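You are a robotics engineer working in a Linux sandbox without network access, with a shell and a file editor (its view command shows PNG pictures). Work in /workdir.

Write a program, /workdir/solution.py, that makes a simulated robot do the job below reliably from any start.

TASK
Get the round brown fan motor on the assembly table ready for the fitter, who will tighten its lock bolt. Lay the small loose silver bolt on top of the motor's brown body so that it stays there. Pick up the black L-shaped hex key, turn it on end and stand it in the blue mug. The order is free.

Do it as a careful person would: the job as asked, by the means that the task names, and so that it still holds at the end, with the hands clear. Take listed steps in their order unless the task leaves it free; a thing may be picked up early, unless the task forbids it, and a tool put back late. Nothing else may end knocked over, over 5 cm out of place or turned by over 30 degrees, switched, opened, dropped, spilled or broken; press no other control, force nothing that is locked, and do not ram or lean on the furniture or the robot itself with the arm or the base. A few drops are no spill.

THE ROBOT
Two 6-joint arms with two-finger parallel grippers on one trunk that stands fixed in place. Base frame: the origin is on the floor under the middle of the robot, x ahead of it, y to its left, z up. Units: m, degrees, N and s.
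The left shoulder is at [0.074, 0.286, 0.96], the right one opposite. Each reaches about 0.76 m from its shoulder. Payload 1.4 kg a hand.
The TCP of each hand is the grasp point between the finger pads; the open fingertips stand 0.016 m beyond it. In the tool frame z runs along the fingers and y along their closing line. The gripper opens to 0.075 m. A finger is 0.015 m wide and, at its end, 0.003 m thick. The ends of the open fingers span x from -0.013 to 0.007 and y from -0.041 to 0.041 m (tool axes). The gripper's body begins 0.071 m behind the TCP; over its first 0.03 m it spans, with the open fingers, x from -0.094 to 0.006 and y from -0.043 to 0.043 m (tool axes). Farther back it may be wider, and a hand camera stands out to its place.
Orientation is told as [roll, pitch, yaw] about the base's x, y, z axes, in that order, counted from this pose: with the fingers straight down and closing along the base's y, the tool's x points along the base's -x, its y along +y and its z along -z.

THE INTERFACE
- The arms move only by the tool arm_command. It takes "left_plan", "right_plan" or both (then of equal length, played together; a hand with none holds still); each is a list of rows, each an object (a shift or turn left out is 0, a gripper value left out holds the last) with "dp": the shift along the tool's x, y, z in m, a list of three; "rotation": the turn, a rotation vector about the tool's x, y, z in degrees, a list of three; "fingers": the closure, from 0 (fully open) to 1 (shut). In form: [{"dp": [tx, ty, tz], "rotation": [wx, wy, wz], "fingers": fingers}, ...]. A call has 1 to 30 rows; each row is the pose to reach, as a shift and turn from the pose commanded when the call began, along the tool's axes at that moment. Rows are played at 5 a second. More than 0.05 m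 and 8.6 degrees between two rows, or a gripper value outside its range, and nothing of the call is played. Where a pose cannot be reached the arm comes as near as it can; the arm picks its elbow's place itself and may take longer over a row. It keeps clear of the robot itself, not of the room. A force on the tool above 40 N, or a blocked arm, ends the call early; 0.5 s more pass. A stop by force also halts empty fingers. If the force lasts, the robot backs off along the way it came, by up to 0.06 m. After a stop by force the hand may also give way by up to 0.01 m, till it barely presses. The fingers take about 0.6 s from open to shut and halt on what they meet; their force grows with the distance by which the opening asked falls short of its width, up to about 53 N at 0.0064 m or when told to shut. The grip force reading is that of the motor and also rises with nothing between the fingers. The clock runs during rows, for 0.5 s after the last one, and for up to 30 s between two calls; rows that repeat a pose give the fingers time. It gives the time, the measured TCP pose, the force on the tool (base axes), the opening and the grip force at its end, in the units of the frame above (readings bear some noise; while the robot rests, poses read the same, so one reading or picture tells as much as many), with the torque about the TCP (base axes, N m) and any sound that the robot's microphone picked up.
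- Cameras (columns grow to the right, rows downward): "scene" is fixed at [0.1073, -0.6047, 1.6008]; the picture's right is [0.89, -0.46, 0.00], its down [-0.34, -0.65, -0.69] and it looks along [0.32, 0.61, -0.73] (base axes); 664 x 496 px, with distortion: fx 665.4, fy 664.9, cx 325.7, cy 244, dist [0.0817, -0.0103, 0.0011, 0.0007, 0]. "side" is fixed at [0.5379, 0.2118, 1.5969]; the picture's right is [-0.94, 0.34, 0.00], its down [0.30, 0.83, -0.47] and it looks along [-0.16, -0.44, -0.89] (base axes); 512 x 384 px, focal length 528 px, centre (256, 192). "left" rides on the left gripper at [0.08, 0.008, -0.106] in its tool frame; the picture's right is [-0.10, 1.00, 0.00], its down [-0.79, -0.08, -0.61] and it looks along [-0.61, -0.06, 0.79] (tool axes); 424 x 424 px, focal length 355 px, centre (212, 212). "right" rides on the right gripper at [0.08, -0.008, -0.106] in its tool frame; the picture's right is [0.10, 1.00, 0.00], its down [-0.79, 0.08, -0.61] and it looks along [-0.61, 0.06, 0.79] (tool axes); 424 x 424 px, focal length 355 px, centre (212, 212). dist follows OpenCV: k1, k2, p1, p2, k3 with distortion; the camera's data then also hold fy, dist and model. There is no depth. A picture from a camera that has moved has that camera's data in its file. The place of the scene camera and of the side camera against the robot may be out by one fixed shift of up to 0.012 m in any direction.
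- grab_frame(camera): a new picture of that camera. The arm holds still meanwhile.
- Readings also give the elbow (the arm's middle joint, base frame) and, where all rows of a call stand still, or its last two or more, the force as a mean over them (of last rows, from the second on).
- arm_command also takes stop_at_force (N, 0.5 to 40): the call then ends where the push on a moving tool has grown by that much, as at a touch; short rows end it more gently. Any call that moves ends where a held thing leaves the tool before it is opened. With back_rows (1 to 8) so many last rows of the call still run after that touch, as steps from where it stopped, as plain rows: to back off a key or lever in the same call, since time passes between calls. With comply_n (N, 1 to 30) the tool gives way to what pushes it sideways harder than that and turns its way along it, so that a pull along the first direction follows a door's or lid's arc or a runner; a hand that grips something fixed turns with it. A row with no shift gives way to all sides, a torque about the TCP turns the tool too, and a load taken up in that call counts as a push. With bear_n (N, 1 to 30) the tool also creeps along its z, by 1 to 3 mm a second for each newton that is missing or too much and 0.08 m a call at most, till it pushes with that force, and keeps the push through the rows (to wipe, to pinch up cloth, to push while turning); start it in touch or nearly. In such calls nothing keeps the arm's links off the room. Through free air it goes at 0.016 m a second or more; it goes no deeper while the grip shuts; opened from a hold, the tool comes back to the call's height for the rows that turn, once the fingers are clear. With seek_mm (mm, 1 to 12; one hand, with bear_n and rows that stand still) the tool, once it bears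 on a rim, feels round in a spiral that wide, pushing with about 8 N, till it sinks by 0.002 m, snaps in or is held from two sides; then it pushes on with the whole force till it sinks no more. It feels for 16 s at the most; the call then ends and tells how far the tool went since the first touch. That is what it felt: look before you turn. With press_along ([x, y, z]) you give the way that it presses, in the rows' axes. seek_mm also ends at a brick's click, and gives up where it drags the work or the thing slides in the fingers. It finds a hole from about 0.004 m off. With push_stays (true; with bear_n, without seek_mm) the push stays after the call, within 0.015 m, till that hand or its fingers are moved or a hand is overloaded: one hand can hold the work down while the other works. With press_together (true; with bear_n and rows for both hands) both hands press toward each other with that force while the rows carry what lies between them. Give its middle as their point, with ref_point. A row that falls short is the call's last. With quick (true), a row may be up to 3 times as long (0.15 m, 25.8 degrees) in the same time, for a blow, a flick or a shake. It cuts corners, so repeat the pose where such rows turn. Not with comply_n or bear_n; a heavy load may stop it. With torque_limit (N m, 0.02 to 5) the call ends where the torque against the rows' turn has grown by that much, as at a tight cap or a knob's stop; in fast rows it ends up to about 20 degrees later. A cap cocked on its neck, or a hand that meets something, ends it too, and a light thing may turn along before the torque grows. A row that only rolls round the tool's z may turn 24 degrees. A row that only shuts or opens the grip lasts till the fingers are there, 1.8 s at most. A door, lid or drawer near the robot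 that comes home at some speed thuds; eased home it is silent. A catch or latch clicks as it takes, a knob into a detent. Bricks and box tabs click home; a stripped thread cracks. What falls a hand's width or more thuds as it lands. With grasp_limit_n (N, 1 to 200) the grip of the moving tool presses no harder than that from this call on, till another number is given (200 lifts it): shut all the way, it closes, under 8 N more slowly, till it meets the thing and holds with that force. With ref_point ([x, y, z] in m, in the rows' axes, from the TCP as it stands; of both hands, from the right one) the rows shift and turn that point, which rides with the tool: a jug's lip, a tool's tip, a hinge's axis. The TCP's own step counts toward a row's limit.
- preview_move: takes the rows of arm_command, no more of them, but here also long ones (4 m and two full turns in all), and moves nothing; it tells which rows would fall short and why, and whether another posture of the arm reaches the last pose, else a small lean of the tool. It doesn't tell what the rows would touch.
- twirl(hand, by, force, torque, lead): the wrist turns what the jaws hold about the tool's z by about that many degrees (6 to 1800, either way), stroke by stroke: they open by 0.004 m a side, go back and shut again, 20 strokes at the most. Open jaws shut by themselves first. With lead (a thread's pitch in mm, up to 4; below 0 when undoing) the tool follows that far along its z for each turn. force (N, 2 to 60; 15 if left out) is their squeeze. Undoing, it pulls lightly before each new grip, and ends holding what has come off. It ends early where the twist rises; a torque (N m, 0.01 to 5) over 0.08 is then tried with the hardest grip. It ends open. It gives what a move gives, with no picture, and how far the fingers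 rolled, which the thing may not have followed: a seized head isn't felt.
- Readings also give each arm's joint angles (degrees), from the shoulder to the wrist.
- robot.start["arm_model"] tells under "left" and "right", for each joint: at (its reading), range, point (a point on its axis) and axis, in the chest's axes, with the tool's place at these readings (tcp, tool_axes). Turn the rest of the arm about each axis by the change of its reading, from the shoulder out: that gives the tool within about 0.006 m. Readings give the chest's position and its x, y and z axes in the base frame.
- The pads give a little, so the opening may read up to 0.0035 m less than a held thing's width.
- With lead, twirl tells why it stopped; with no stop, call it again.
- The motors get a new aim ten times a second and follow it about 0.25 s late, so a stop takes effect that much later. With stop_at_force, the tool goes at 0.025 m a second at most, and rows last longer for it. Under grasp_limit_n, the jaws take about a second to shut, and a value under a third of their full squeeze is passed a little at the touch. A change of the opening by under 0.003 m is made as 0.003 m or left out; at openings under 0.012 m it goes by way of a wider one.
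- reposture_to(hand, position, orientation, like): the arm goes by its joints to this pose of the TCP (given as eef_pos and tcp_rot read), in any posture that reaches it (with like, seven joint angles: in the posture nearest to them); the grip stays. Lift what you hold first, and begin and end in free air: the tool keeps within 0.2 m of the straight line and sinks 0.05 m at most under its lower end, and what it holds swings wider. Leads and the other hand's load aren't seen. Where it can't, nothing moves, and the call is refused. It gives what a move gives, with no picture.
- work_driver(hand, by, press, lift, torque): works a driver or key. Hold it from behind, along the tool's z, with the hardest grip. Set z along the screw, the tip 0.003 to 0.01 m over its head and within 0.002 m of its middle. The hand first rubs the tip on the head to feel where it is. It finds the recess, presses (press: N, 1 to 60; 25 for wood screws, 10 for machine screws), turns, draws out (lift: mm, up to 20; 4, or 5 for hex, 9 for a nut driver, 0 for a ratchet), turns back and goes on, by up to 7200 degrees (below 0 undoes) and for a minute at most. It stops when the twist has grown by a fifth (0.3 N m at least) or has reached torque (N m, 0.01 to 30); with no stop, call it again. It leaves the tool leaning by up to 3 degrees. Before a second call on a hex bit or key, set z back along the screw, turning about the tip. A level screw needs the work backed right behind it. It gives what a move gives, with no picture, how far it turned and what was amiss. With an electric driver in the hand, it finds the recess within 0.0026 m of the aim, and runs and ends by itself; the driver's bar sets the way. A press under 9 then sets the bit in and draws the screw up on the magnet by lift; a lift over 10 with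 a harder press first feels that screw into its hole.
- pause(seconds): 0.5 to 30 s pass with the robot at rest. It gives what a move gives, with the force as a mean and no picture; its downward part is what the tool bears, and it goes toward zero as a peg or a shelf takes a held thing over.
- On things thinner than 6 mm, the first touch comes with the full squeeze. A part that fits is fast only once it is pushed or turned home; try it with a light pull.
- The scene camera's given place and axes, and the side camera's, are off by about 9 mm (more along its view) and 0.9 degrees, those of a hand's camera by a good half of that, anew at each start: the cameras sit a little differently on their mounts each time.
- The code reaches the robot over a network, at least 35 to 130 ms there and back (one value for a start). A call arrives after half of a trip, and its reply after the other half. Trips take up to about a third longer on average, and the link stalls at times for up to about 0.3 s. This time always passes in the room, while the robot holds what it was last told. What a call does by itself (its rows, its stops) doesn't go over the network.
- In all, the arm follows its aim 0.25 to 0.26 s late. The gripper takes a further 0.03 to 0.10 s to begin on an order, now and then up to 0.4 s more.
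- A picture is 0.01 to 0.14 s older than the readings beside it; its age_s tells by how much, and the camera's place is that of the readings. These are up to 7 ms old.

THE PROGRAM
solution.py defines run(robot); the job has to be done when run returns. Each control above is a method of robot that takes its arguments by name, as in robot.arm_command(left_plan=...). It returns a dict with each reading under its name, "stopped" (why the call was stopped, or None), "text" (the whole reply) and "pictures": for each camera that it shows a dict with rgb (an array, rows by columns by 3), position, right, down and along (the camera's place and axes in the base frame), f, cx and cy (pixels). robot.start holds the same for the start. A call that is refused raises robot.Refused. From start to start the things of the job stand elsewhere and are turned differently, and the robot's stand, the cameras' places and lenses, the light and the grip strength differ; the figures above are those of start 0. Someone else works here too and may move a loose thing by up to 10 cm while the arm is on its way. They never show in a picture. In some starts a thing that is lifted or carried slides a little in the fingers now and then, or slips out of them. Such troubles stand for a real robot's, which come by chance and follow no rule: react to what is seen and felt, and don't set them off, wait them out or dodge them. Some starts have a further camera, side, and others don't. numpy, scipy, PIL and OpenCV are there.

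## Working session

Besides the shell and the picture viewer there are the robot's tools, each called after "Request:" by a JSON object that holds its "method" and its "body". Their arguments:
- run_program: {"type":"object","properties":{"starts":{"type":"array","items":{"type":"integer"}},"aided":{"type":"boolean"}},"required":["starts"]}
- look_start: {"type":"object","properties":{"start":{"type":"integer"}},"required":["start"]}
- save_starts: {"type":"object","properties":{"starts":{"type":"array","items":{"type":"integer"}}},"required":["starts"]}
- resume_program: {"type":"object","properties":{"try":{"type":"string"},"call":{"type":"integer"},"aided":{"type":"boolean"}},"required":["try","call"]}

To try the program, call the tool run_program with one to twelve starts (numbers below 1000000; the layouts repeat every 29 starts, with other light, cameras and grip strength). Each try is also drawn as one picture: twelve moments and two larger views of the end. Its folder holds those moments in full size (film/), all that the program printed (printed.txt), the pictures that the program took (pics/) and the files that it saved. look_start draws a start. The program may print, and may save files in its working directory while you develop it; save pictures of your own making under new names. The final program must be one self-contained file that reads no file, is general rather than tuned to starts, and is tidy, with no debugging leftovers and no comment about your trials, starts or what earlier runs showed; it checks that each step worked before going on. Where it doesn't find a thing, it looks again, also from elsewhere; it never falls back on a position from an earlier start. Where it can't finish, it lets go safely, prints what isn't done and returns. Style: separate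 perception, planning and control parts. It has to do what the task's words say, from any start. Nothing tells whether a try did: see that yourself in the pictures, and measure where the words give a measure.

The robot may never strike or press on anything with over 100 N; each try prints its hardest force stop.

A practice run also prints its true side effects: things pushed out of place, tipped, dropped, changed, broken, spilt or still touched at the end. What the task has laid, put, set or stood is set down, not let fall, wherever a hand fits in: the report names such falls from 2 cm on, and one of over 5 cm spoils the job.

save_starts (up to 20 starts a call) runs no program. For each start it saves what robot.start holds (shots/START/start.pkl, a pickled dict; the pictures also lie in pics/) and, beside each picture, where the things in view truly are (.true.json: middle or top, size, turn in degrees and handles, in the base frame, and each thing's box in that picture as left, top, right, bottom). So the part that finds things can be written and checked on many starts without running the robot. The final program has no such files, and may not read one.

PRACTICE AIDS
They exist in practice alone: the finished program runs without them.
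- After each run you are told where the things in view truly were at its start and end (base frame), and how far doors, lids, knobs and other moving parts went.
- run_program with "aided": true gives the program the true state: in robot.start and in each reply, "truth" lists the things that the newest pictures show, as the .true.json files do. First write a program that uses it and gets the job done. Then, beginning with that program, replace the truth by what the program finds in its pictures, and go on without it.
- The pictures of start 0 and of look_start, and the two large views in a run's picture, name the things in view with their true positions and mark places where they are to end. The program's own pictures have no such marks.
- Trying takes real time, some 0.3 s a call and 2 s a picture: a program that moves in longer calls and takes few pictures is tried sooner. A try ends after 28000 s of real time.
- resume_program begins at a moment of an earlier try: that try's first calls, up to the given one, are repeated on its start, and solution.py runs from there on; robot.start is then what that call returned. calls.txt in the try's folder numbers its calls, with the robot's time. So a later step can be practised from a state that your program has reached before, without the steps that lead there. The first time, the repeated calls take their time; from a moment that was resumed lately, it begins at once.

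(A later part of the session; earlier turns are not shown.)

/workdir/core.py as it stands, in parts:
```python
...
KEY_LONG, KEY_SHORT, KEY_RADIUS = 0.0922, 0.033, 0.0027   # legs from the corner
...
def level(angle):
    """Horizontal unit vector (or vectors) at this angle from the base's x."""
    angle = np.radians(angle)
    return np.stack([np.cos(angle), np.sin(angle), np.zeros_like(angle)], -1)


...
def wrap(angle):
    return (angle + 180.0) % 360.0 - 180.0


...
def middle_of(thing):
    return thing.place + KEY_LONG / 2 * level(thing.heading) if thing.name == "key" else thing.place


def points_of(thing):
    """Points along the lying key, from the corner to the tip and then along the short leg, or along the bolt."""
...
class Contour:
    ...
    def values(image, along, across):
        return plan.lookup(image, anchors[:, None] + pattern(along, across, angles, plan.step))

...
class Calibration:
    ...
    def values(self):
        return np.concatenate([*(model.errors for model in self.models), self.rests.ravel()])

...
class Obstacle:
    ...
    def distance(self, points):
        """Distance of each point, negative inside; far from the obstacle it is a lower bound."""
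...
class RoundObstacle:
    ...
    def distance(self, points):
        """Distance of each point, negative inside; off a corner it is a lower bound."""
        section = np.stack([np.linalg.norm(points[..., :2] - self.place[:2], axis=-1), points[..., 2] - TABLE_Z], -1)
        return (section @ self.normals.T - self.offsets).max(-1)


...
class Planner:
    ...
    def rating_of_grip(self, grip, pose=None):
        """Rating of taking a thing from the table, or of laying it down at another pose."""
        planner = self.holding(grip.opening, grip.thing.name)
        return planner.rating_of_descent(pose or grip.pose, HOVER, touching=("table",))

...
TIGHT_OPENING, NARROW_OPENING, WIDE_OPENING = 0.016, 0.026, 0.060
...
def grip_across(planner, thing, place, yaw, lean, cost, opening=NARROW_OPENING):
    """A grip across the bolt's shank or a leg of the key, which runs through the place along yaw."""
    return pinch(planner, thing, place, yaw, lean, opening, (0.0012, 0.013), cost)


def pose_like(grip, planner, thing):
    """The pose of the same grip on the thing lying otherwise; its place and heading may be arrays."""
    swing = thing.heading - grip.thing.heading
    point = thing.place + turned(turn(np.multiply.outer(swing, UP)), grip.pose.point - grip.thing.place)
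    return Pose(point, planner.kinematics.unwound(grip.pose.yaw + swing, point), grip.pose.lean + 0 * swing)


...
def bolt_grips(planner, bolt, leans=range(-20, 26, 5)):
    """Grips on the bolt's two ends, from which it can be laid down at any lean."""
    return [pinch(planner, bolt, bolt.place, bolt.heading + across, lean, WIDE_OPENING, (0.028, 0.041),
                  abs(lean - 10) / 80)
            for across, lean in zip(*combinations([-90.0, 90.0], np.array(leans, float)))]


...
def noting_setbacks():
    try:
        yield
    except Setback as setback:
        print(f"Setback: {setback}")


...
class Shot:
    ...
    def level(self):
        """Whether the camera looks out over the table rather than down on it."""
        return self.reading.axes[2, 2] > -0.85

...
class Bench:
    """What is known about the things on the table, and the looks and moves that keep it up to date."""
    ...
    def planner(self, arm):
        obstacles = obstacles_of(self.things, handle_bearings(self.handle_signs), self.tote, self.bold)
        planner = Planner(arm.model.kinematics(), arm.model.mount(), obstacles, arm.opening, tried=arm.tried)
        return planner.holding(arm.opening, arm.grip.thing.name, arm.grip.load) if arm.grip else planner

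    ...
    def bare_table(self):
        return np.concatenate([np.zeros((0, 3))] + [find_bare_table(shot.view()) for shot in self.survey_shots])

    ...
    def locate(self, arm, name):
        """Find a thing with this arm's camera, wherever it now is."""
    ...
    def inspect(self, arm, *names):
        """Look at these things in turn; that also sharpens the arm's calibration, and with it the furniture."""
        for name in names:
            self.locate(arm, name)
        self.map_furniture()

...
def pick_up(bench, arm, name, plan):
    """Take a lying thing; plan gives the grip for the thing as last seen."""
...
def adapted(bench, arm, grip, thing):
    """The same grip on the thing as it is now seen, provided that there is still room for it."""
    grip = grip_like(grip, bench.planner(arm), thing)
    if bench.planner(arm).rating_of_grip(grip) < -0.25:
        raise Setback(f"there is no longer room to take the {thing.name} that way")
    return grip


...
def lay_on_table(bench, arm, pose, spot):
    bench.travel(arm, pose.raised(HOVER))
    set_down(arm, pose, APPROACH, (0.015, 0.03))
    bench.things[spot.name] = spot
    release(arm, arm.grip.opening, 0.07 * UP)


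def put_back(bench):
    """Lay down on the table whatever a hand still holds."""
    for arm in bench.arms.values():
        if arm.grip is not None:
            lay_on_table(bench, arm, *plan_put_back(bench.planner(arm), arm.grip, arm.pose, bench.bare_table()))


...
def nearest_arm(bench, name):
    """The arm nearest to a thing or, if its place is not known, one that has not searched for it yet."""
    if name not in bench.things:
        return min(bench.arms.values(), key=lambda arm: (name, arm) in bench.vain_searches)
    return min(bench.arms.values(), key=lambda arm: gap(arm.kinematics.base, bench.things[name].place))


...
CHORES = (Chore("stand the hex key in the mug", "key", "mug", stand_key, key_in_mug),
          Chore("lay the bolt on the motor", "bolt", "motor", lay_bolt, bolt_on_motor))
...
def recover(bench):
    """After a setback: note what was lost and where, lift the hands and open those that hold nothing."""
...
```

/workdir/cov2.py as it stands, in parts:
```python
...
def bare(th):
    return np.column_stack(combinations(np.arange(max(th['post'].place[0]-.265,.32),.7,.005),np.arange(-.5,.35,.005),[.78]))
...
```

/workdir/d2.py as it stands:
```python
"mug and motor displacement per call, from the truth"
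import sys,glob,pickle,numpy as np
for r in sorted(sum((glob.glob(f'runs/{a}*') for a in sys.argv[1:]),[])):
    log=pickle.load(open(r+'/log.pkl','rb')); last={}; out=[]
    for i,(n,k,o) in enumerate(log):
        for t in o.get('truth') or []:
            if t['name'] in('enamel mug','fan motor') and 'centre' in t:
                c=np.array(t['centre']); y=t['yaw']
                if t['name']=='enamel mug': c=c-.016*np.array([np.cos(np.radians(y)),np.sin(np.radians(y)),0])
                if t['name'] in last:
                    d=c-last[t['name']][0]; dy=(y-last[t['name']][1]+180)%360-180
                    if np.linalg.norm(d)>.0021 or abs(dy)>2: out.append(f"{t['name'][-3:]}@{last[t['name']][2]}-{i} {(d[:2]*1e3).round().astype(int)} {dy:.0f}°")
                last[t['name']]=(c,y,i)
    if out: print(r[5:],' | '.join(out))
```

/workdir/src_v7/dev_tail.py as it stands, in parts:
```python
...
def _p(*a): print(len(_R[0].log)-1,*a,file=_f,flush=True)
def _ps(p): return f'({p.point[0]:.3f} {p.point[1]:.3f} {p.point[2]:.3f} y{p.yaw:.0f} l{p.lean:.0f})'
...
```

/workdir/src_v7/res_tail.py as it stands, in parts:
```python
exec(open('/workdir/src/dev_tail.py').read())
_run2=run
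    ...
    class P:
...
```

```bash
cd /workdir; cat > src/odd_tail.py <<'EOF'
exec(open('/workdir/src/dev_tail.py').read())
import os,random
KINDS=[('key','tight'),('key','askew'),('key','short'),('key','steep'),('bolt','across'),('bolt','tight'),('bolt','askew'),('bolt','endsteep'),('bolt','steep'),('key','back')]
def _cands(pl,t,kind):
    holds=[(t.heading,0.0),(t.heading,0.009)] if t.name=='bolt' else [(t.heading,s*KEY_LONG) for s in(.16,.45,.9)]
    if kind=='short': holds=[(t.heading+90*t.side,s*KEY_SHORT) for s in(.5,.75)]
    leans={'steep':[40,50],'endsteep':[40,50],'back':[-30,-20]}.get(kind,[-10,0,10,20,30])
    if kind=='endsteep': G=bolt_grips(pl,t,leans)
    else: G=[grip_across(pl,t,t.place+d*level(h),h+s,float(l),0,TIGHT_OPENING if kind=='tight' else NARROW_OPENING) for h,d in holds for s in([-30,30,150,210] if kind=='askew' else [0,180]) for l in leans]
    return [g for g in G if pl.rating_of_grip(g)>.1]
def scramble(b):
    n=0
    while True:
        try: os.mkdir(f'/workdir/oddlock/{n}'); break
        except FileExistsError: n+=1
    rng=np.random.default_rng(n); name,kind=KINDS[n%len(KINDS)]; ch=[c for c in CHORES if c.thing==name][0]
    arm=nearest_arm(b,name); b.inspect(arm,ch.holder,name); t=b.things[name]; pl=b.planner(arm); G=_cands(pl,t,kind)
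    _p('ODD',n,name,kind,len(G))
    if not G: return
    g=G[rng.integers(len(G))]; bare=b.bare_table(); edge=bare[:,0].min(); best=None
    for k in range(400):
        h=t.heading+rng.uniform(-70,70); mid=middle_of(t)+level(rng.uniform(0,360))*rng.uniform(.02,.13)
        s=replace(t,place=mid-(KEY_LONG/2*level(h) if name=='key' else 0),heading=h); P=points_of(s)
        room=min(o.distance(P).min() for o in pl.obstacles if o.name not in('table',name))
        pose=pose_like(g,pl,replace(s,heading=np.array(h)))
        if room<.008 or P[:,0].min()<edge-.01 or pl.rating_of_grip(g,pose)<.05: continue
        if best is None or room<best[0]: best=room,pose,s
        if room<.02 or k>rng.integers(40,400): break
    if best is None: return
    _p('ODD room',round(best[0],3),_ps(g.pose))
    pick_up(b,arm,name,lambda th:adapted(b,arm,g,th)); lay_on_table(b,arm,best[1],best[2])
    b.locate(arm,name); _p('ODD laid off by',((middle_of(b.things[name])-middle_of(best[2]))*1e3).round(),round(float(wrap(b.things[name].heading-best[2].heading))))
_sv0=Bench.survey
def _sv1(b):
    _sv0(b)
    with noting_setbacks(): scramble(b)
    recover(b); put_back(b)
    for a in b.arms.values(): a.tried.clear()
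Bench.survey=_sv1
EOF
rm -rf oddlock; mkdir oddlock; python3 build.py odd; cat tr.sh
```

```text
#!/bin/bash
# tr.sh runprefix [regex]: compact traces
for d in runs/$1_start*; do echo "== ${d#runs/}"; grep -E "${2:-SETBACK|None|MISS|shifted|held|key_in|bolt_on|cpu|closed|confirm}" $d/trace.txt | cut -c1-150 | sed 's/  */ /g'; done
```

Request:
{"method": "run_program", "body": {"starts": [2030,2031,2032,2034,2035,2038,2039,2040,2041,2042], "aided": true}}

```text
start 2030: the program ran to its end; ended at 218 s after 175 calls; force stops 0; side effects: none; picture: runs/033_start2030/film.png
truly, at the start (base frame, m): mounting bolt middle [0.499, -0.289, 0.784], turned 179.0 degrees; fan motor middle [0.469, -0.188, 0.837], turned 175.0 degrees; hex key middle [0.413, -0.058, 0.782], turned 179.0 degrees; mug top [0.61, -0.023, 0.784], turned 70.0 degrees; enamel mug middle [0.615, -0.009, 0.82], turned 70.0 degrees
truly, at the end (base frame, m): mounting bolt middle [0.448, -0.195, 0.839], turned -69.0 degrees; fan motor middle [0.469, -0.188, 0.837], turned 175.0 degrees; hex key middle [0.628, -0.01, 0.831], turned -139.0 degrees; mug top [0.61, -0.023, 0.784], turned 70.0 degrees; bale of parts middle [0.516, 0.567, 0.871], turned -93.0 degrees

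start 2031: the program ran to its end; ended at 223 s after 172 calls; force stops 0; side effects: none; picture: runs/033_start2031/film.png
truly, at the start (base frame, m): mounting bolt middle [0.343, -0.21, 0.784], turned -118.0 degrees; fan motor middle [0.515, -0.2, 0.837], turned 46.0 degrees; hex key middle [0.379, 0.044, 0.782], turned -85.0 degrees; mug top [0.568, -0.011, 0.784], turned 159.0 degrees; enamel mug middle [0.554, -0.006, 0.82], turned 159.0 degrees
truly, at the end (base frame, m): mounting bolt middle [0.492, -0.205, 0.839], turned 103.0 degrees; fan motor middle [0.515, -0.2, 0.837], turned 46.0 degrees; hex key middle [0.606, -0.019, 0.825], turned -13.0 degrees; mug top [0.568, -0.011, 0.784], turned 159.0 degrees; bale of parts middle [0.466, 0.567, 0.871], turned -93.0 degrees; parts tote middle [0.437, -0.82, 0.85], turned -91.0 degrees

start 2032: the program ran to its end; ended at 275 s after 212 calls; force stops 0; side effects: none; picture: runs/033_start2032/film.png
truly, at the start (base frame, m): mounting bolt middle [0.385, -0.265, 0.784], turned 4.0 degrees; fan motor middle [0.39, 0.019, 0.837], turned -13.0 degrees; hex key middle [0.377, 0.283, 0.782], turned -22.0 degrees; mug top [0.555, 0.151, 0.784], turned 75.0 degrees; enamel mug middle [0.559, 0.165, 0.82], turned 75.0 degrees; parts tote middle [0.487, -0.696, 0.85], turned -91.0 degrees
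truly, at the end (base frame, m): mounting bolt middle [0.37, 0.006, 0.839], turned 134.0 degrees; fan motor middle [0.39, 0.019, 0.837], turned -13.0 degrees; hex key middle [0.59, 0.159, 0.823], turned 13.0 degrees; mug top [0.555, 0.151, 0.784], turned 75.0 degrees; bale of parts middle [0.516, 0.617, 0.871], turned -93.0 degrees; parts tote middle [0.487, -0.696, 0.85], turned -91.0 degrees
Setback: the key is no longer where it was
Setback: the left arm was stopped: stopped in row 5 (left hand): the held thing left the tool; the commanded pose is now the measured one

start 2034: the program ran to its end; ended at 250 s after 200 calls; force stops 0; side effects: none; picture: runs/033_start2034/film.png
truly, at the start (base frame, m): mounting bolt middle [0.421, -0.377, 0.784], turned 117.0 degrees; fan motor middle [0.617, -0.257, 0.837], turned 173.0 degrees; hex key middle [0.407, -0.04, 0.782], turned -38.0 degrees; mug top [0.565, 0.12, 0.784], turned 144.0 degrees; enamel mug middle [0.553, 0.129, 0.82], turned 144.0 degrees; bale of parts middle [0.516, 0.567, 0.871], turned -93.0 degrees
truly, at the end (base frame, m): mounting bolt middle [0.594, -0.258, 0.839], turned 98.0 degrees; fan motor middle [0.617, -0.257, 0.837], turned 173.0 degrees; hex key middle [0.583, 0.136, 0.83], turned -136.0 degrees; mug top [0.565, 0.12, 0.784], turned 144.0 degrees; bale of parts middle [0.516, 0.567, 0.871], turned -93.0 degrees
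Setback: the key is no longer where it was
Setback: the right arm was stopped: stopped in row 5 (right hand): the held thing left the tool; the commanded pose is now the measured one

start 2035: the program ran to its end; ended at 266 s after 191 calls; force stops 0; side effects: none; picture: runs/033_start2035/film.png
truly, at the start (base frame, m): mounting bolt middle [0.423, -0.317, 0.784], turned 128.0 degrees; fan motor middle [0.571, -0.126, 0.837], turned -74.0 degrees; hex key middle [0.421, -0.016, 0.782], turned -90.0 degrees; mug top [0.645, 0.13, 0.784], turned -95.0 degrees; enamel mug middle [0.644, 0.115, 0.82], turned -95.0 degrees
truly, at the end (base frame, m): mounting bolt middle [0.504, -0.176, 0.839], turned 106.0 degrees; fan motor middle [0.527, -0.17, 0.837], turned -74.0 degrees; hex key middle [0.669, 0.124, 0.831], turned 174.0 degrees; mug top [0.645, 0.13, 0.784], turned -95.0 degrees; bale of parts middle [0.566, 0.617, 0.871], turned -93.0 degrees; parts tote middle [0.537, -0.731, 0.85], turned -91.0 degrees
Setback: the right arm was stopped: stopped in row 4 (right hand): the held thing left the tool; the commanded pose is now the measured one
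Setback: the left arm was stopped: stopped in row 1 (left hand): the held thing left the tool; the commanded pose is now the measured one

start 2038: the program ran to its end; ended at 217 s after 172 calls; force stops 0; side effects: none; picture: runs/033_start2038/film.png
truly, at the start (base frame, m): mounting bolt middle [0.34, -0.495, 0.784], turned 28.0 degrees; fan motor middle [0.475, -0.34, 0.837], turned -17.0 degrees; hex key middle [0.384, -0.006, 0.782], turned 175.0 degrees; mug top [0.581, 0.124, 0.784], turned -146.0 degrees; bale of parts middle [0.516, 0.567, 0.871], turned -93.0 degrees; enamel mug middle [0.569, 0.115, 0.82], turned -146.0 degrees
truly, at the end (base frame, m): mounting bolt middle [0.5, -0.406, 0.839], turned 78.0 degrees; fan motor middle [0.521, -0.413, 0.837], turned -16.0 degrees; hex key middle [0.597, 0.134, 0.827], turned -142.0 degrees; bale of parts middle [0.516, 0.567, 0.871], turned -93.0 degrees

start 2039: the program ran to its end; ended at 178 s after 143 calls; force stops 0; side effects: none; picture: runs/033_start2039/film.png
truly, at the start (base frame, m): mounting bolt middle [0.374, -0.397, 0.784], turned 90.0 degrees; fan motor middle [0.572, -0.231, 0.837], turned 29.0 degrees; hex key middle [0.35, -0.032, 0.782], turned 13.0 degrees; mug top [0.557, 0.089, 0.784], turned 11.0 degrees; bale of parts middle [0.516, 0.567, 0.871], turned -93.0 degrees; enamel mug middle [0.572, 0.092, 0.82], turned 11.0 degrees
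truly, at the end (base frame, m): mounting bolt middle [0.548, -0.233, 0.839], turned 98.0 degrees; fan motor middle [0.572, -0.231, 0.837], turned 29.0 degrees; hex key middle [0.577, 0.106, 0.831], turned -143.0 degrees; mug top [0.557, 0.09, 0.784], turned 10.0 degrees; bale of parts middle [0.516, 0.567, 0.871], turned -93.0 degrees

start 2040: the program ran to its end; ended at 221 s after 173 calls; force stops 0; side effects: none; picture: runs/033_start2040/film.png
truly, at the start (base frame, m): mounting bolt middle [0.419, -0.394, 0.784], turned 80.0 degrees; fan motor middle [0.624, -0.244, 0.837], turned 41.0 degrees; hex key middle [0.39, -0.003, 0.782], turned -6.0 degrees; mug top [0.644, 0.082, 0.784], turned 1.0 degrees; enamel mug middle [0.659, 0.082, 0.82], turned 1.0 degrees
truly, at the end (base frame, m): mounting bolt middle [0.599, -0.246, 0.839], turned 95.0 degrees; fan motor middle [0.624, -0.244, 0.837], turned 41.0 degrees; hex key middle [0.666, 0.076, 0.831], turned 170.0 degrees; mug top [0.644, 0.082, 0.784], turned 1.0 degrees; bale of parts middle [0.566, 0.567, 0.871], turned -93.0 degrees

start 2041: the program ran to its end; ended at 295 s after 220 calls; force stops 0; side effects: none; picture: runs/033_start2041/film.png
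truly, at the start (base frame, m): mounting bolt middle [0.464, -0.374, 0.784], turned -107.0 degrees; fan motor middle [0.573, -0.084, 0.837], turned -177.0 degrees; hex key middle [0.338, -0.067, 0.782], turned 128.0 degrees; enamel mug middle [0.482, 0.17, 0.82], turned 110.0 degrees; parts tote middle [0.487, -0.791, 0.85], turned -91.0 degrees
truly, at the end (base frame, m): mounting bolt middle [0.557, -0.09, 0.839], turned -68.0 degrees; fan motor middle [0.573, -0.084, 0.837], turned -177.0 degrees; hex key middle [0.515, 0.144, 0.82], turned -33.0 degrees; bale of parts middle [0.516, 0.517, 0.871], turned -93.0 degrees; parts tote middle [0.487, -0.791, 0.85], turned -91.0 degrees
Setback: the key is no longer where it was
Setback: the right arm was stopped: stopped in row 14 (right hand): the held thing left the tool; the commanded pose is now the measured one
Setback: the left arm was stopped: stopped in row 5 (left hand): the held thing left the tool; the commanded pose is now the measured one
Setback: the right arm was stopped: stopped in row 2 (right hand): the held thing left the tool; the commanded pose is now the measured one

start 2042: the program ran to its end; ended at 172 s after 130 calls; force stops 0; side effects: none; picture: runs/033_start2042/film.png
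truly, at the start (base frame, m): mounting bolt middle [0.296, -0.43, 0.784], turned -58.0 degrees; fan motor middle [0.459, -0.197, 0.837], turned 35.0 degrees; hex key middle [0.349, -0.002, 0.782], turned -69.0 degrees; mug top [0.514, -0.014, 0.784], turned 84.0 degrees; bale of parts middle [0.466, 0.517, 0.871], turned -93.0 degrees; enamel mug middle [0.516, 0.001, 0.82], turned 84.0 degrees
truly, at the end (base frame, m): mounting bolt middle [0.437, -0.2, 0.839], turned 105.0 degrees; fan motor middle [0.459, -0.197, 0.837], turned 35.0 degrees; hex key middle [0.536, -0.001, 0.83], turned -139.0 degrees; mug top [0.514, -0.014, 0.784], turned 84.0 degrees; bale of parts middle [0.466, 0.517, 0.871], turned -93.0 degrees
```

```bash
cd /workdir; ./tr.sh 033 'ODD|SETBACK|closed|None' | cut -c1-95; python3 d2.py 033
```

```text
== 033_start2030
18 ODD 3 key steep 3
18 ODD room 0.019 (0.445 -0.041 0.796 y-0 l40)
31 closed right key 0.0043 rev 0 worth -0.2 (0.446 -0.044 0.796 y-0 l40)
49 ODD laid off by [7. 7. 0.] 0
69 closed right key 0.0047 rev 1 worth 0.93 (0.453 -0.054 0.796 y48 l10)
103 closed right key 0.0043 rev 0 worth 1.0 (0.370 0.003 0.797 y139 l-8)
153 closed right bolt 0.035 rev 1 worth 0.6 (0.499 -0.284 0.795 y-90 l-5)
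== 033_start2031
18 ODD 8 bolt steep 2
18 ODD room 0.016 (0.338 -0.221 0.796 y61 l40)
31 closed right bolt 0.007 rev 1 worth -0.2 (0.338 -0.221 0.797 y62 l40)
46 ODD laid off by [5. 1. 0.] 1
67 closed left key 0.0049 rev 1 worth 0.7 (0.364 0.008 0.797 y-85 l-8)
104 glance right bolt None (0.404 -0.200 0.832 y9 l29) mis27 n6 t2
120 closed right bolt 0.0067 rev 1 worth -0.14 (0.413 -0.204 0.797 y19 l30)
151 closed right bolt 0.0349 rev 1 worth 1.0 (0.376 -0.171 0.797 y110 l10)
== 033_start2032
18 ODD 6 bolt askew 20
18 ODD room 0.055 (0.380 -0.268 0.797 y35 l20)
32 closed right bolt 0.0098 rev 1 worth 0.0 (0.381 -0.268 0.797 y35 l20)
48 ODD laid off by [2. 1. 0.] 29
61 SETBACK the key is no longer where it was
61 confirm key None shift None
84 closed left key 0.0048 rev 1 worth 0.68 (0.375 0.186 0.797 y-16 l-8)
85 SETBACK the left arm was stopped: stopped in row 5 (left hand): the held thing left the tool
107 closed left key 0.005 rev 1 worth 0.67 (0.373 0.190 0.797 y-24 l-8)
157 closed right bolt 0.035 rev 1 worth 0.5 (0.452 -0.362 0.796 y71 l-30)
191 closed right bolt 0.035 rev 1 worth 1.0 (0.465 -0.318 0.795 y-89 l10)
== 033_start2034
19 ODD 5 bolt tight 10
19 ODD room 0.043 (0.416 -0.372 0.796 y-62 l0)
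33 closed right bolt 0.0082 rev 1 worth 0.0 (0.418 -0.371 0.796 y-60 l0)
49 ODD laid off by [-1. 2. 0.] -3
66 SETBACK the key is no longer where it was
66 confirm key None shift None
77 glance right key None (0.357 -0.087 0.917 y37 l11) mis28 n5 t2
79 glance right key None (0.389 -0.112 0.927 y76 l10) mis28 n5 t2
95 closed right key 0.0042 rev 0 worth 0.84 (0.358 -0.129 0.797 y147 l-20)
97 SETBACK the right arm was stopped: stopped in row 5 (right hand): the held thing left the to
125 closed right key 0.0043 rev 0 worth 1.0 (0.366 -0.083 0.797 y131 l-8)
179 closed right bolt 0.0349 rev 1 worth 0.52 (0.516 -0.330 0.796 y16 l25)
== 033_start2035
18 ODD 2 key short 8
18 ODD room 0.042 (0.423 -0.060 0.797 y0 l20)
32 closed right key 0.0042 rev 1 worth 0.0 (0.426 -0.062 0.796 y1 l20)
33 SETBACK the right arm was stopped: stopped in row 4 (right hand): the held thing left the to
59 closed left key 0.0046 rev 0 worth 0.95 (0.409 -0.028 0.797 y-81 l10)
61 SETBACK the left arm was stopped: stopped in row 1 (left hand): the held thing left the tool
87 closed left key 0.0046 rev 0 worth 0.95 (0.411 -0.023 0.797 y-78 l10)
120 closed left key 0.0043 rev 0 worth 1.0 (0.442 0.021 0.797 y60 l-8)
169 closed right bolt 0.0352 rev 1 worth 1.0 (0.421 -0.320 0.797 y38 l10)
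== 033_start2038
18 ODD 7 bolt endsteep 1
18 ODD room 0.04 (0.335 -0.492 0.796 y-63 l40)
38 closed right bolt 0.0353 rev 1 worth -0.57 (0.335 -0.494 0.797 y-61 l40)
54 ODD laid off by [ 6. -1. 0.] 1
72 closed right key 0.0042 rev 0 worth 0.65 (0.421 0.006 0.796 y-5 l0)
120 closed right bolt 0.0099 rev 1 worth 0.71 (0.406 -0.446 0.796 y-107 l-10)
152 closed right bolt 0.0351 rev 1 worth 1.0 (0.369 -0.441 0.796 y7 l10)
== 033_start2039
17 ODD 1 key askew 29
17 ODD room 0.06 (0.352 -0.045 0.797 y-18 l30)
39 closed right key 0.0046 rev 0 worth 0.0 (0.351 -0.045 0.797 y-16 l30)
56 ODD laid off by [4. 2. 0.] -32
74 closed right key 0.0042 rev 0 worth 0.92 (0.398 0.018 0.797 y155 l-16)
123 closed right bolt 0.035 rev 1 worth 1.0 (0.372 -0.398 0.798 y0 l10)
== 033_start2040
17 ODD 9 key back 1
17 ODD room 0.073 (0.356 -0.012 0.796 y-6 l-20)
31 closed right key 0.0043 rev 0 worth 0.0 (0.354 -0.014 0.797 y-5 l-19)
50 ODD laid off by [3. 8. 0.] 0
72 closed left key 0.0047 rev 0 worth 0.95 (0.474 0.035 0.797 y-59 l10)
104 closed left key 0.0043 rev 0 worth 1.0 (0.475 0.060 0.797 y80 l-8)
152 closed right bolt 0.0351 rev 1 worth 1.0 (0.419 -0.395 0.796 y-8 l10)
== 033_start2041
17 ODD 0 key tight 30
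17 ODD room 0.021 (0.374 -0.081 0.796 y129 l-10)
30 SETBACK the key is no longer where it was
30 confirm key None shift None
54 closed right key 0.0042 rev 0 worth 1.0 (0.372 -0.086 0.796 y-51 l-8)
57 SETBACK the right arm was stopped: stopped in row 14 (right hand): the held thing left the t
91 closed left key 0.0042 rev 1 worth 0.47 (0.418 0.090 0.797 y-149 l-31)
92 SETBACK the left arm was stopped: stopped in row 5 (left hand): the held thing left the tool
119 closed right key 0.0048 rev 1 worth 0.43 (0.402 0.104 0.797 y-66 l-24)
121 SETBACK the right arm was stopped: stopped in row 2 (right hand): the held thing left the t
151 closed left key 0.0048 rev 1 worth 0.66 (0.378 0.097 0.797 y-88 l-8)
198 closed right bolt 0.0348 rev 1 worth 1.0 (0.462 -0.374 0.795 y-17 l10)
== 033_start2042
19 ODD 4 bolt across 10
19 ODD room 0.088 (0.299 -0.439 0.797 y-58 l10)
33 closed right bolt 0.007 rev 1 worth 0.0 (0.300 -0.438 0.797 y-56 l10)
48 ODD laid off by [-4. -1. 0.] -1
66 closed right key 0.0043 rev 0 worth 1.0 (0.319 0.033 0.797 y112 l-8)
110 closed right bolt 0.0348 rev 1 worth 1.0 (0.350 -0.325 0.796 y-90 l10)
033_start2035 tor@14-15 [-44 -43] 0°
033_start2038 tor@16-17 [ 46 -73] 1°
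```

Request:
{"method": "run_program", "body": {"starts": [2045,2048,2051,2053,2054,2057,2058,2062,2065,2072,2078,2084], "aided": true}}

```text
start 2045: the program ran to its end; ended at 321 s after 240 calls; force stops 0; side effects: none; picture: runs/034_start2045/film.png
truly, at the start (base frame, m): mounting bolt middle [0.444, -0.321, 0.784], turned 74.0 degrees; fan motor middle [0.522, -0.183, 0.837], turned 117.0 degrees; hex key middle [0.368, -0.088, 0.782], turned 88.0 degrees; enamel mug middle [0.404, 0.091, 0.82], turned -11.0 degrees; parts tote middle [0.437, -0.84, 0.85], turned -91.0 degrees
truly, at the end (base frame, m): mounting bolt middle [0.502, -0.186, 0.839], turned 104.0 degrees; fan motor middle [0.522, -0.183, 0.837], turned 117.0 degrees; hex key middle [0.409, 0.08, 0.831], turned 160.0 degrees; mug top [0.389, 0.094, 0.784], turned -11.0 degrees; bale of parts middle [0.466, 0.567, 0.871], turned -93.0 degrees; parts tote middle [0.437, -0.84, 0.85], turned -91.0 degrees
Setback: the key is no longer where it was
Setback: the right arm was stopped: stopped in row 5 (right hand): the held thing left the tool; the commanded pose is now the measured one
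Setback: the right arm was stopped: stopped in row 9 (right hand): the held thing left the tool; the commanded pose is now the measured one
Setback: the right arm was stopped: stopped in row 2 (right hand): the held thing left the tool; the commanded pose is now the measured one

start 2048: the program ran to its end; ended at 253 s after 189 calls; force stops 0; side effects: none; picture: runs/034_start2048/film.png
truly, at the start (base frame, m): mounting bolt middle [0.358, -0.098, 0.784], turned -64.0 degrees; fan motor middle [0.542, -0.034, 0.837], turned -146.0 degrees; hex key middle [0.319, 0.248, 0.782], turned -61.0 degrees; mug top [0.468, 0.179, 0.784], turned -82.0 degrees; enamel mug middle [0.47, 0.164, 0.82], turned -82.0 degrees
truly, at the end (base frame, m): mounting bolt middle [0.521, -0.044, 0.839], turned 114.0 degrees; fan motor middle [0.542, -0.034, 0.837], turned -146.0 degrees; hex key middle [0.505, 0.186, 0.828], turned 9.0 degrees; mug top [0.468, 0.179, 0.784], turned -83.0 degrees; bale of parts middle [0.466, 0.567, 0.871], turned -93.0 degrees; parts tote middle [0.469, -0.7, 0.85], turned -91.0 degrees

start 2051: the program ran to its end; ended at 204 s after 169 calls; force stops 0; side effects: none; picture: runs/034_start2051/film.png
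truly, at the start (base frame, m): mounting bolt middle [0.387, -0.223, 0.784], turned -8.0 degrees; fan motor middle [0.353, -0.057, 0.837], turned 92.0 degrees; hex key middle [0.321, 0.295, 0.782], turned 117.0 degrees; mug top [0.448, 0.19, 0.784], turned 27.0 degrees; enamel mug middle [0.461, 0.197, 0.82], turned 27.0 degrees
truly, at the end (base frame, m): mounting bolt middle [0.336, -0.072, 0.839], turned -49.0 degrees; fan motor middle [0.353, -0.057, 0.837], turned 92.0 degrees; hex key middle [0.472, 0.186, 0.831], turned 171.0 degrees; mug top [0.448, 0.19, 0.784], turned 27.0 degrees; parts tote middle [0.379, -0.65, 0.85], turned -91.0 degrees; bale of parts middle [0.466, 0.617, 0.871], turned -93.0 degrees

start 2053: the program ran to its end; ended at 231 s after 171 calls; force stops 0; side effects: none; picture: runs/034_start2053/film.png
truly, at the start (base frame, m): mounting bolt middle [0.373, -0.339, 0.784], turned 169.0 degrees; fan motor middle [0.375, -0.148, 0.837], turned 162.0 degrees; hex key middle [0.362, 0.139, 0.782], turned -84.0 degrees; mug top [0.542, 0.139, 0.784], turned 69.0 degrees; enamel mug middle [0.547, 0.153, 0.82], turned 69.0 degrees
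truly, at the end (base frame, m): mounting bolt middle [0.356, -0.155, 0.839], turned 115.0 degrees; fan motor middle [0.375, -0.148, 0.837], turned 162.0 degrees; hex key middle [0.565, 0.134, 0.831], turned 176.0 degrees; mug top [0.542, 0.139, 0.784], turned 69.0 degrees; bale of parts middle [0.466, 0.567, 0.871], turned -93.0 degrees; parts tote middle [0.437, -0.838, 0.85], turned -91.0 degrees

start 2054: the program ran to its end; ended at 275 s after 209 calls; force stops 0; side effects: none; picture: runs/034_start2054/film.png
truly, at the start (base frame, m): mounting bolt middle [0.297, -0.142, 0.784], turned 142.0 degrees; fan motor middle [0.54, -0.015, 0.837], turned 166.0 degrees; hex key middle [0.323, 0.241, 0.782], turned 159.0 degrees; enamel mug middle [0.53, 0.177, 0.82], turned -109.0 degrees
truly, at the end (base frame, m): mounting bolt middle [0.522, -0.026, 0.839], turned 122.0 degrees; fan motor middle [0.54, -0.015, 0.837], turned 166.0 degrees; hex key middle [0.55, 0.21, 0.831], turned -102.0 degrees; bale of parts middle [0.466, 0.567, 0.871], turned -93.0 degrees; parts tote middle [0.517, -0.7, 0.85], turned -91.0 degrees
Setback: the key is no longer where it was

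start 2057: the program ran to its end; ended at 175 s after 134 calls; force stops 0; side effects: none; picture: runs/034_start2057/film.png
truly, at the start (base frame, m): mounting bolt middle [0.419, -0.167, 0.784], turned 91.0 degrees; fan motor middle [0.489, 0.024, 0.837], turned -83.0 degrees; hex key middle [0.357, 0.182, 0.782], turned -81.0 degrees; mug top [0.528, 0.198, 0.784], turned -177.0 degrees; enamel mug middle [0.513, 0.197, 0.82], turned -177.0 degrees; parts tote middle [0.452, -0.7, 0.85], turned -91.0 degrees
truly, at the end (base frame, m): mounting bolt middle [0.469, 0.012, 0.839], turned 128.0 degrees; fan motor middle [0.489, 0.024, 0.837], turned -83.0 degrees; hex key middle [0.55, 0.196, 0.83], turned 178.0 degrees; mug top [0.528, 0.198, 0.784], turned -177.0 degrees; bale of parts middle [0.516, 0.567, 0.871], turned -93.0 degrees; parts tote middle [0.452, -0.7, 0.85], turned -91.0 degrees

start 2058: the program ran to its end; ended at 165 s after 124 calls; force stops 0; side effects: none; picture: runs/034_start2058/film.png
truly, at the start (base frame, m): mounting bolt middle [0.456, -0.296, 0.784], turned -115.0 degrees; fan motor middle [0.597, -0.126, 0.837], turned -143.0 degrees; hex key middle [0.443, 0.004, 0.782], turned -77.0 degrees; enamel mug middle [0.422, 0.178, 0.82], turned 128.0 degrees
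truly, at the end (base frame, m): mounting bolt middle [0.575, -0.131, 0.839], turned -72.0 degrees; fan motor middle [0.597, -0.126, 0.837], turned -143.0 degrees; hex key middle [0.437, 0.206, 0.829], turned 61.0 degrees; bale of parts middle [0.516, 0.617, 0.871], turned -93.0 degrees
Setback: the right hand closed to 0.0000 m

start 2062: the program ran to its end; ended at 208 s after 153 calls; force stops 0; side effects: none; picture: runs/034_start2062/film.png
truly, at the start (base frame, m): mounting bolt middle [0.415, -0.302, 0.784], turned 48.0 degrees; fan motor middle [0.431, -0.167, 0.837], turned -170.0 degrees; hex key middle [0.391, 0.188, 0.782], turned 8.0 degrees; enamel mug middle [0.486, 0.055, 0.82], turned -25.0 degrees
truly, at the end (base frame, m): mounting bolt middle [0.41, -0.175, 0.839], turned 109.0 degrees; fan motor middle [0.431, -0.167, 0.837], turned -169.0 degrees; hex key middle [0.502, 0.041, 0.82], turned -24.0 degrees; bale of parts middle [0.516, 0.517, 0.871], turned -93.0 degrees; parts tote middle [0.532, -0.75, 0.85], turned -91.0 degrees
Setback: the key is no longer where it was

start 2065: the program ran to its end; ended at 205 s after 158 calls; force stops 0; side effects: none; picture: runs/034_start2065/film.png
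truly, at the start (base frame, m): mounting bolt middle [0.562, -0.161, 0.784], turned -14.0 degrees; fan motor middle [0.517, -0.022, 0.837], turned 37.0 degrees; hex key middle [0.375, 0.218, 0.782], turned 114.0 degrees; mug top [0.563, 0.23, 0.784], turned -160.0 degrees; enamel mug middle [0.549, 0.225, 0.82], turned -160.0 degrees; parts tote middle [0.537, -0.611, 0.85], turned -91.0 degrees
truly, at the end (base frame, m): mounting bolt middle [0.498, -0.035, 0.839], turned -56.0 degrees; fan motor middle [0.517, -0.022, 0.837], turned 37.0 degrees; hex key middle [0.59, 0.226, 0.831], turned -166.0 degrees; mug top [0.563, 0.23, 0.784], turned -160.0 degrees; parts tote middle [0.537, -0.611, 0.85], turned -91.0 degrees; bale of parts middle [0.566, 0.617, 0.871], turned -93.0 degrees
Setback: the key is no longer where it was

start 2072: the program ran to its end; ended at 259 s after 204 calls; force stops 1, the hardest at 40 N; side effects: none; picture: runs/034_start2072/film.png
truly, at the start (base frame, m): mounting bolt middle [0.517, -0.125, 0.784], turned -50.0 degrees; fan motor middle [0.56, 0.02, 0.837], turned -85.0 degrees; hex key middle [0.403, 0.174, 0.782], turned -154.0 degrees; enamel mug middle [0.558, 0.2, 0.82], turned 6.0 degrees; parts tote middle [0.554, -0.7, 0.85], turned -91.0 degrees
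truly, at the end (base frame, m): mounting bolt middle [0.541, 0.006, 0.839], turned 122.0 degrees; fan motor middle [0.56, 0.02, 0.837], turned -85.0 degrees; hex key middle [0.403, 0.174, 0.782], turned -154.0 degrees; bale of parts middle [0.466, 0.567, 0.871], turned -93.0 degrees; parts tote middle [0.554, -0.7, 0.85], turned -91.0 degrees
Setback: the left arm fell short
Setback: the left arm was stopped: stopped in row 2 (left hand): the arm was blocked (forearm on something outside); the commanded pose is now the measured one
Setback: the left arm was stopped: stopped in row 3 (left hand): the arm was blocked (forearm on something outside); the commanded pose is now the measured one
Setback: the left arm was stopped: stopped in row 2 (left hand): the arm was blocked (forearm on something outside); the commanded pose is now the measured one
Setback: the left arm was stopped: stopped in row 2 (left hand): the arm was blocked (forearm on something outside); the commanded pose is now the measured one
Setback: the left arm was stopped: stopped in row 2 (left hand): the arm was blocked (forearm on something outside); the commanded pose is now the measured one
Setback: the left arm was stopped: stopped in row 2 (left hand): the arm was blocked (forearm on something outside); the commanded pose is now the measured one
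Setback: the left arm fell short
Setback: the left arm was stopped: stopped in row 2 (left hand): the arm was blocked (forearm on something outside); the commanded pose is now the measured one
Setback: the left arm was stopped: stopped in row 3 (left hand): the arm was blocked (forearm on something outside); the commanded pose is now the measured one
Setback: the left arm was stopped: stopped in row 2 (left hand): the arm was blocked (forearm on something outside); the commanded pose is now the measured one
Setback: the left arm was stopped: stopped in row 2 (left hand): the arm was blocked; the commanded pose is now the measured one
Setback: the left arm was stopped: stopped in row 9 (left hand): the force on the tool passed its limit at 40 N (the readings are from after the stop); the commanded pose is now the measured one
Setback: the left arm was stopped: stopped in row 9 (left hand): the arm was blocked (forearm on something outside); the commanded pose is now the measured one
Not done: stand the hex key in the mug

start 2078: the program ran to its end; ended at 184 s after 137 calls; force stops 0; side effects: none; picture: runs/034_start2078/film.png
truly, at the start (base frame, m): mounting bolt middle [0.377, -0.246, 0.784], turned 18.0 degrees; fan motor middle [0.641, -0.006, 0.837], turned -109.0 degrees; hex key middle [0.457, 0.15, 0.782], turned 91.0 degrees; enamel mug middle [0.573, 0.2, 0.82], turned -102.0 degrees; parts tote middle [0.537, -0.704, 0.85], turned -91.0 degrees
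truly, at the end (base frame, m): mounting bolt middle [0.618, -0.016, 0.839], turned 111.0 degrees; fan motor middle [0.641, -0.006, 0.837], turned -109.0 degrees; hex key middle [0.598, 0.222, 0.831], turned -110.0 degrees; bale of parts middle [0.579, 0.554, 0.871], turned -95.0 degrees; parts tote middle [0.537, -0.704, 0.85], turned -91.0 degrees

start 2084: the program ran to its end; ended at 310 s after 209 calls; force stops 0; side effects: none; picture: runs/034_start2084/film.png
truly, at the start (base frame, m): mounting bolt middle [0.383, -0.232, 0.784], turned 7.0 degrees; fan motor middle [0.661, -0.133, 0.837], turned -61.0 degrees; hex key middle [0.546, 0.086, 0.782], turned 58.0 degrees; mug top [0.665, 0.102, 0.784], turned -29.0 degrees; enamel mug middle [0.678, 0.095, 0.82], turned -29.0 degrees
truly, at the end (base frame, m): mounting bolt middle [0.639, -0.138, 0.839], turned 104.0 degrees; fan motor middle [0.661, -0.133, 0.837], turned -61.0 degrees; hex key middle [0.689, 0.099, 0.831], turned -155.0 degrees; mug top [0.665, 0.102, 0.784], turned -29.0 degrees; bale of parts middle [0.566, 0.517, 0.871], turned -93.0 degrees
Setback: no way to take the key to the mug
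```

```bash
cd /workdir; cut -c1-150 runs/034_start2072/trace.txt | head -36; cat lg.py
```

```text
14 post None
14 survey 
     motor [0.567 0.022 0.784] h0 s0.95 err[7. 2. 4.] 
     mug [0.55  0.201 0.785] h0 s0.91 err[8. 2. 5.] 
     key [0.359 0.172 0.783] h27 s0.97 err[3. 4. 1.] 
     bolt [ 0.52  -0.123  0.784] h-50 s1.00 err[3. 2. 0.] tote 247 -0.45499999999999985
16 glance right motor [0.559 0.021 0.781] h0 s0.91 err[-1.  1.  1.] (0.482 -0.045 0.961 y32 l18) mis7 n1 t2
18 glance right bolt [ 0.52  -0.125  0.784] h-50 s1.00 err[3. 0. 0.] (0.479 -0.135 0.896 y22 l9) mis7 n2 t2
18 post None
18 ODD 14 bolt across 16
18 ODD room 0.034 (0.518 -0.122 0.797 y-50 l20)
20 glance right bolt [ 0.519 -0.126  0.784] h-50 s0.96 err[ 2. -1.  0.] (0.523 -0.122 0.836 y-51 l20) mis8 n2 t2
23 lower (0.517 -0.123 0.797 y-50 l20) miss [ 2.3  1.  45.1]
24 confirm bolt [ 0.519 -0.126  0.784] h-49 s0.96 err[ 2. -1.  0.] shift [ 0.  -0.4  0. ]
28 lower (0.517 -0.123 0.797 y-49 l20) miss [-0.   0.7  8. ]
30 feel True miss [0.3 1.2 0.8] F [4.1 2.6 6. ] w 0.0265
31 confirm bolt [ 0.518 -0.124  0.784] h-49 s0.96 err[1. 1. 0.] shift [-0.4  1.1  0. ]
31 along 1.0 bolt
32 closed right bolt 0.0092 rev 1 worth 0.0 (0.516 -0.122 0.797 y-49 l20)
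39 lower (0.459 -0.040 0.797 y9 l20) miss [-2.1 -0.9  5.1]
41 feel True miss [4.1 4.5 0.9] F [ 0.5 -0.7  4.9] w 0.0094
48 laid on table bolt (0.459 -0.040 0.797 y9 l20)
50 glance right bolt [ 0.465 -0.035  0.784] h10 s1.00 err[2. 0. 0.] (0.427 -0.062 0.906 y32 l10) mis8 n3 t2
50 ODD laid off by [3. 4. 0.] 1
52 SETBACK the left arm fell short
53 SETBACK the left arm was stopped: stopped in row 2 (left hand): the arm was blocked (forearm on something outside); the commanded pose is now the m
54 SETBACK the left arm was stopped: stopped in row 3 (left hand): the arm was blocked (forearm on something outside); the commanded pose is now the m
55 SETBACK the left arm was stopped: stopped in row 2 (left hand): the arm was blocked (forearm on something outside); the commanded pose is now the m
56 SETBACK the left arm was stopped: stopped in row 2 (left hand): the arm was blocked (forearm on something outside); the commanded pose is now the m
57 SETBACK the left arm was stopped: stopped in row 2 (left hand): the arm was blocked (forearm on something outside); the commanded pose is now the m
58 SETBACK the left arm was stopped: stopped in row 2 (left hand): the arm was blocked (forearm on something outside); the commanded pose is now the m
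61 glance right motor [0.559 0.02  0.781] h0 s0.87 err[-1. -0.  1.] (0.471 -0.041 0.963 y32 l21) mis8 n3 t2
63 glance right bolt [ 0.464 -0.032  0.784] h11 s0.99 err[1. 3. 0.] (0.431 -0.059 0.906 y34 l10) mis10 n3 t2
63 post None
65 glance right bolt [ 0.464 -0.033  0.784] h10 s0.98 err[1. 2. 0.] (0.428 -0.056 0.902 y34 l10) mis10 n3 t2
67 glance right bolt [ 0.464 -0.033  0.784] h11 s0.75 err[1. 2. 0.] (0.451 -0.032 0.821 y10 l29) mis10 n3 t2
import pickle,sys,numpy as np,lib
log=pickle.load(open(sys.argv[1]+'/log.pkl','rb')); h=sys.argv[2]; a,b=int(sys.argv[3]),int(sys.argv[4])
prev=None
for i,(n,k,o) in enumerate(log):
    if h+'_eef_pos' not in o:
        if a<=i<=b: print(i,n,k)
        continue
    p=np.array(o[h+'_eef_pos']); R=lib.rot_from_reading(o[h+'_tcp_rot'])
    if a<=i<=b and prev is not None and h+'_plan' in k:
        r=k[h+'_plan']; d=prev[1]@np.array(r[-1].get('dp',[0,0,0]))
        print(i,len(r),'cmd',(d*1e3).round(1),'got',((p-prev[0])*1e3).round(1),'z',p[2],'F',o[h+'_force'],'w',o[h+'_gripper_width'],(o['stopped'] or '')[:60],{x:y for x,y in k.items() if 'plan' not in x} or '')
    prev=(p,R)
```

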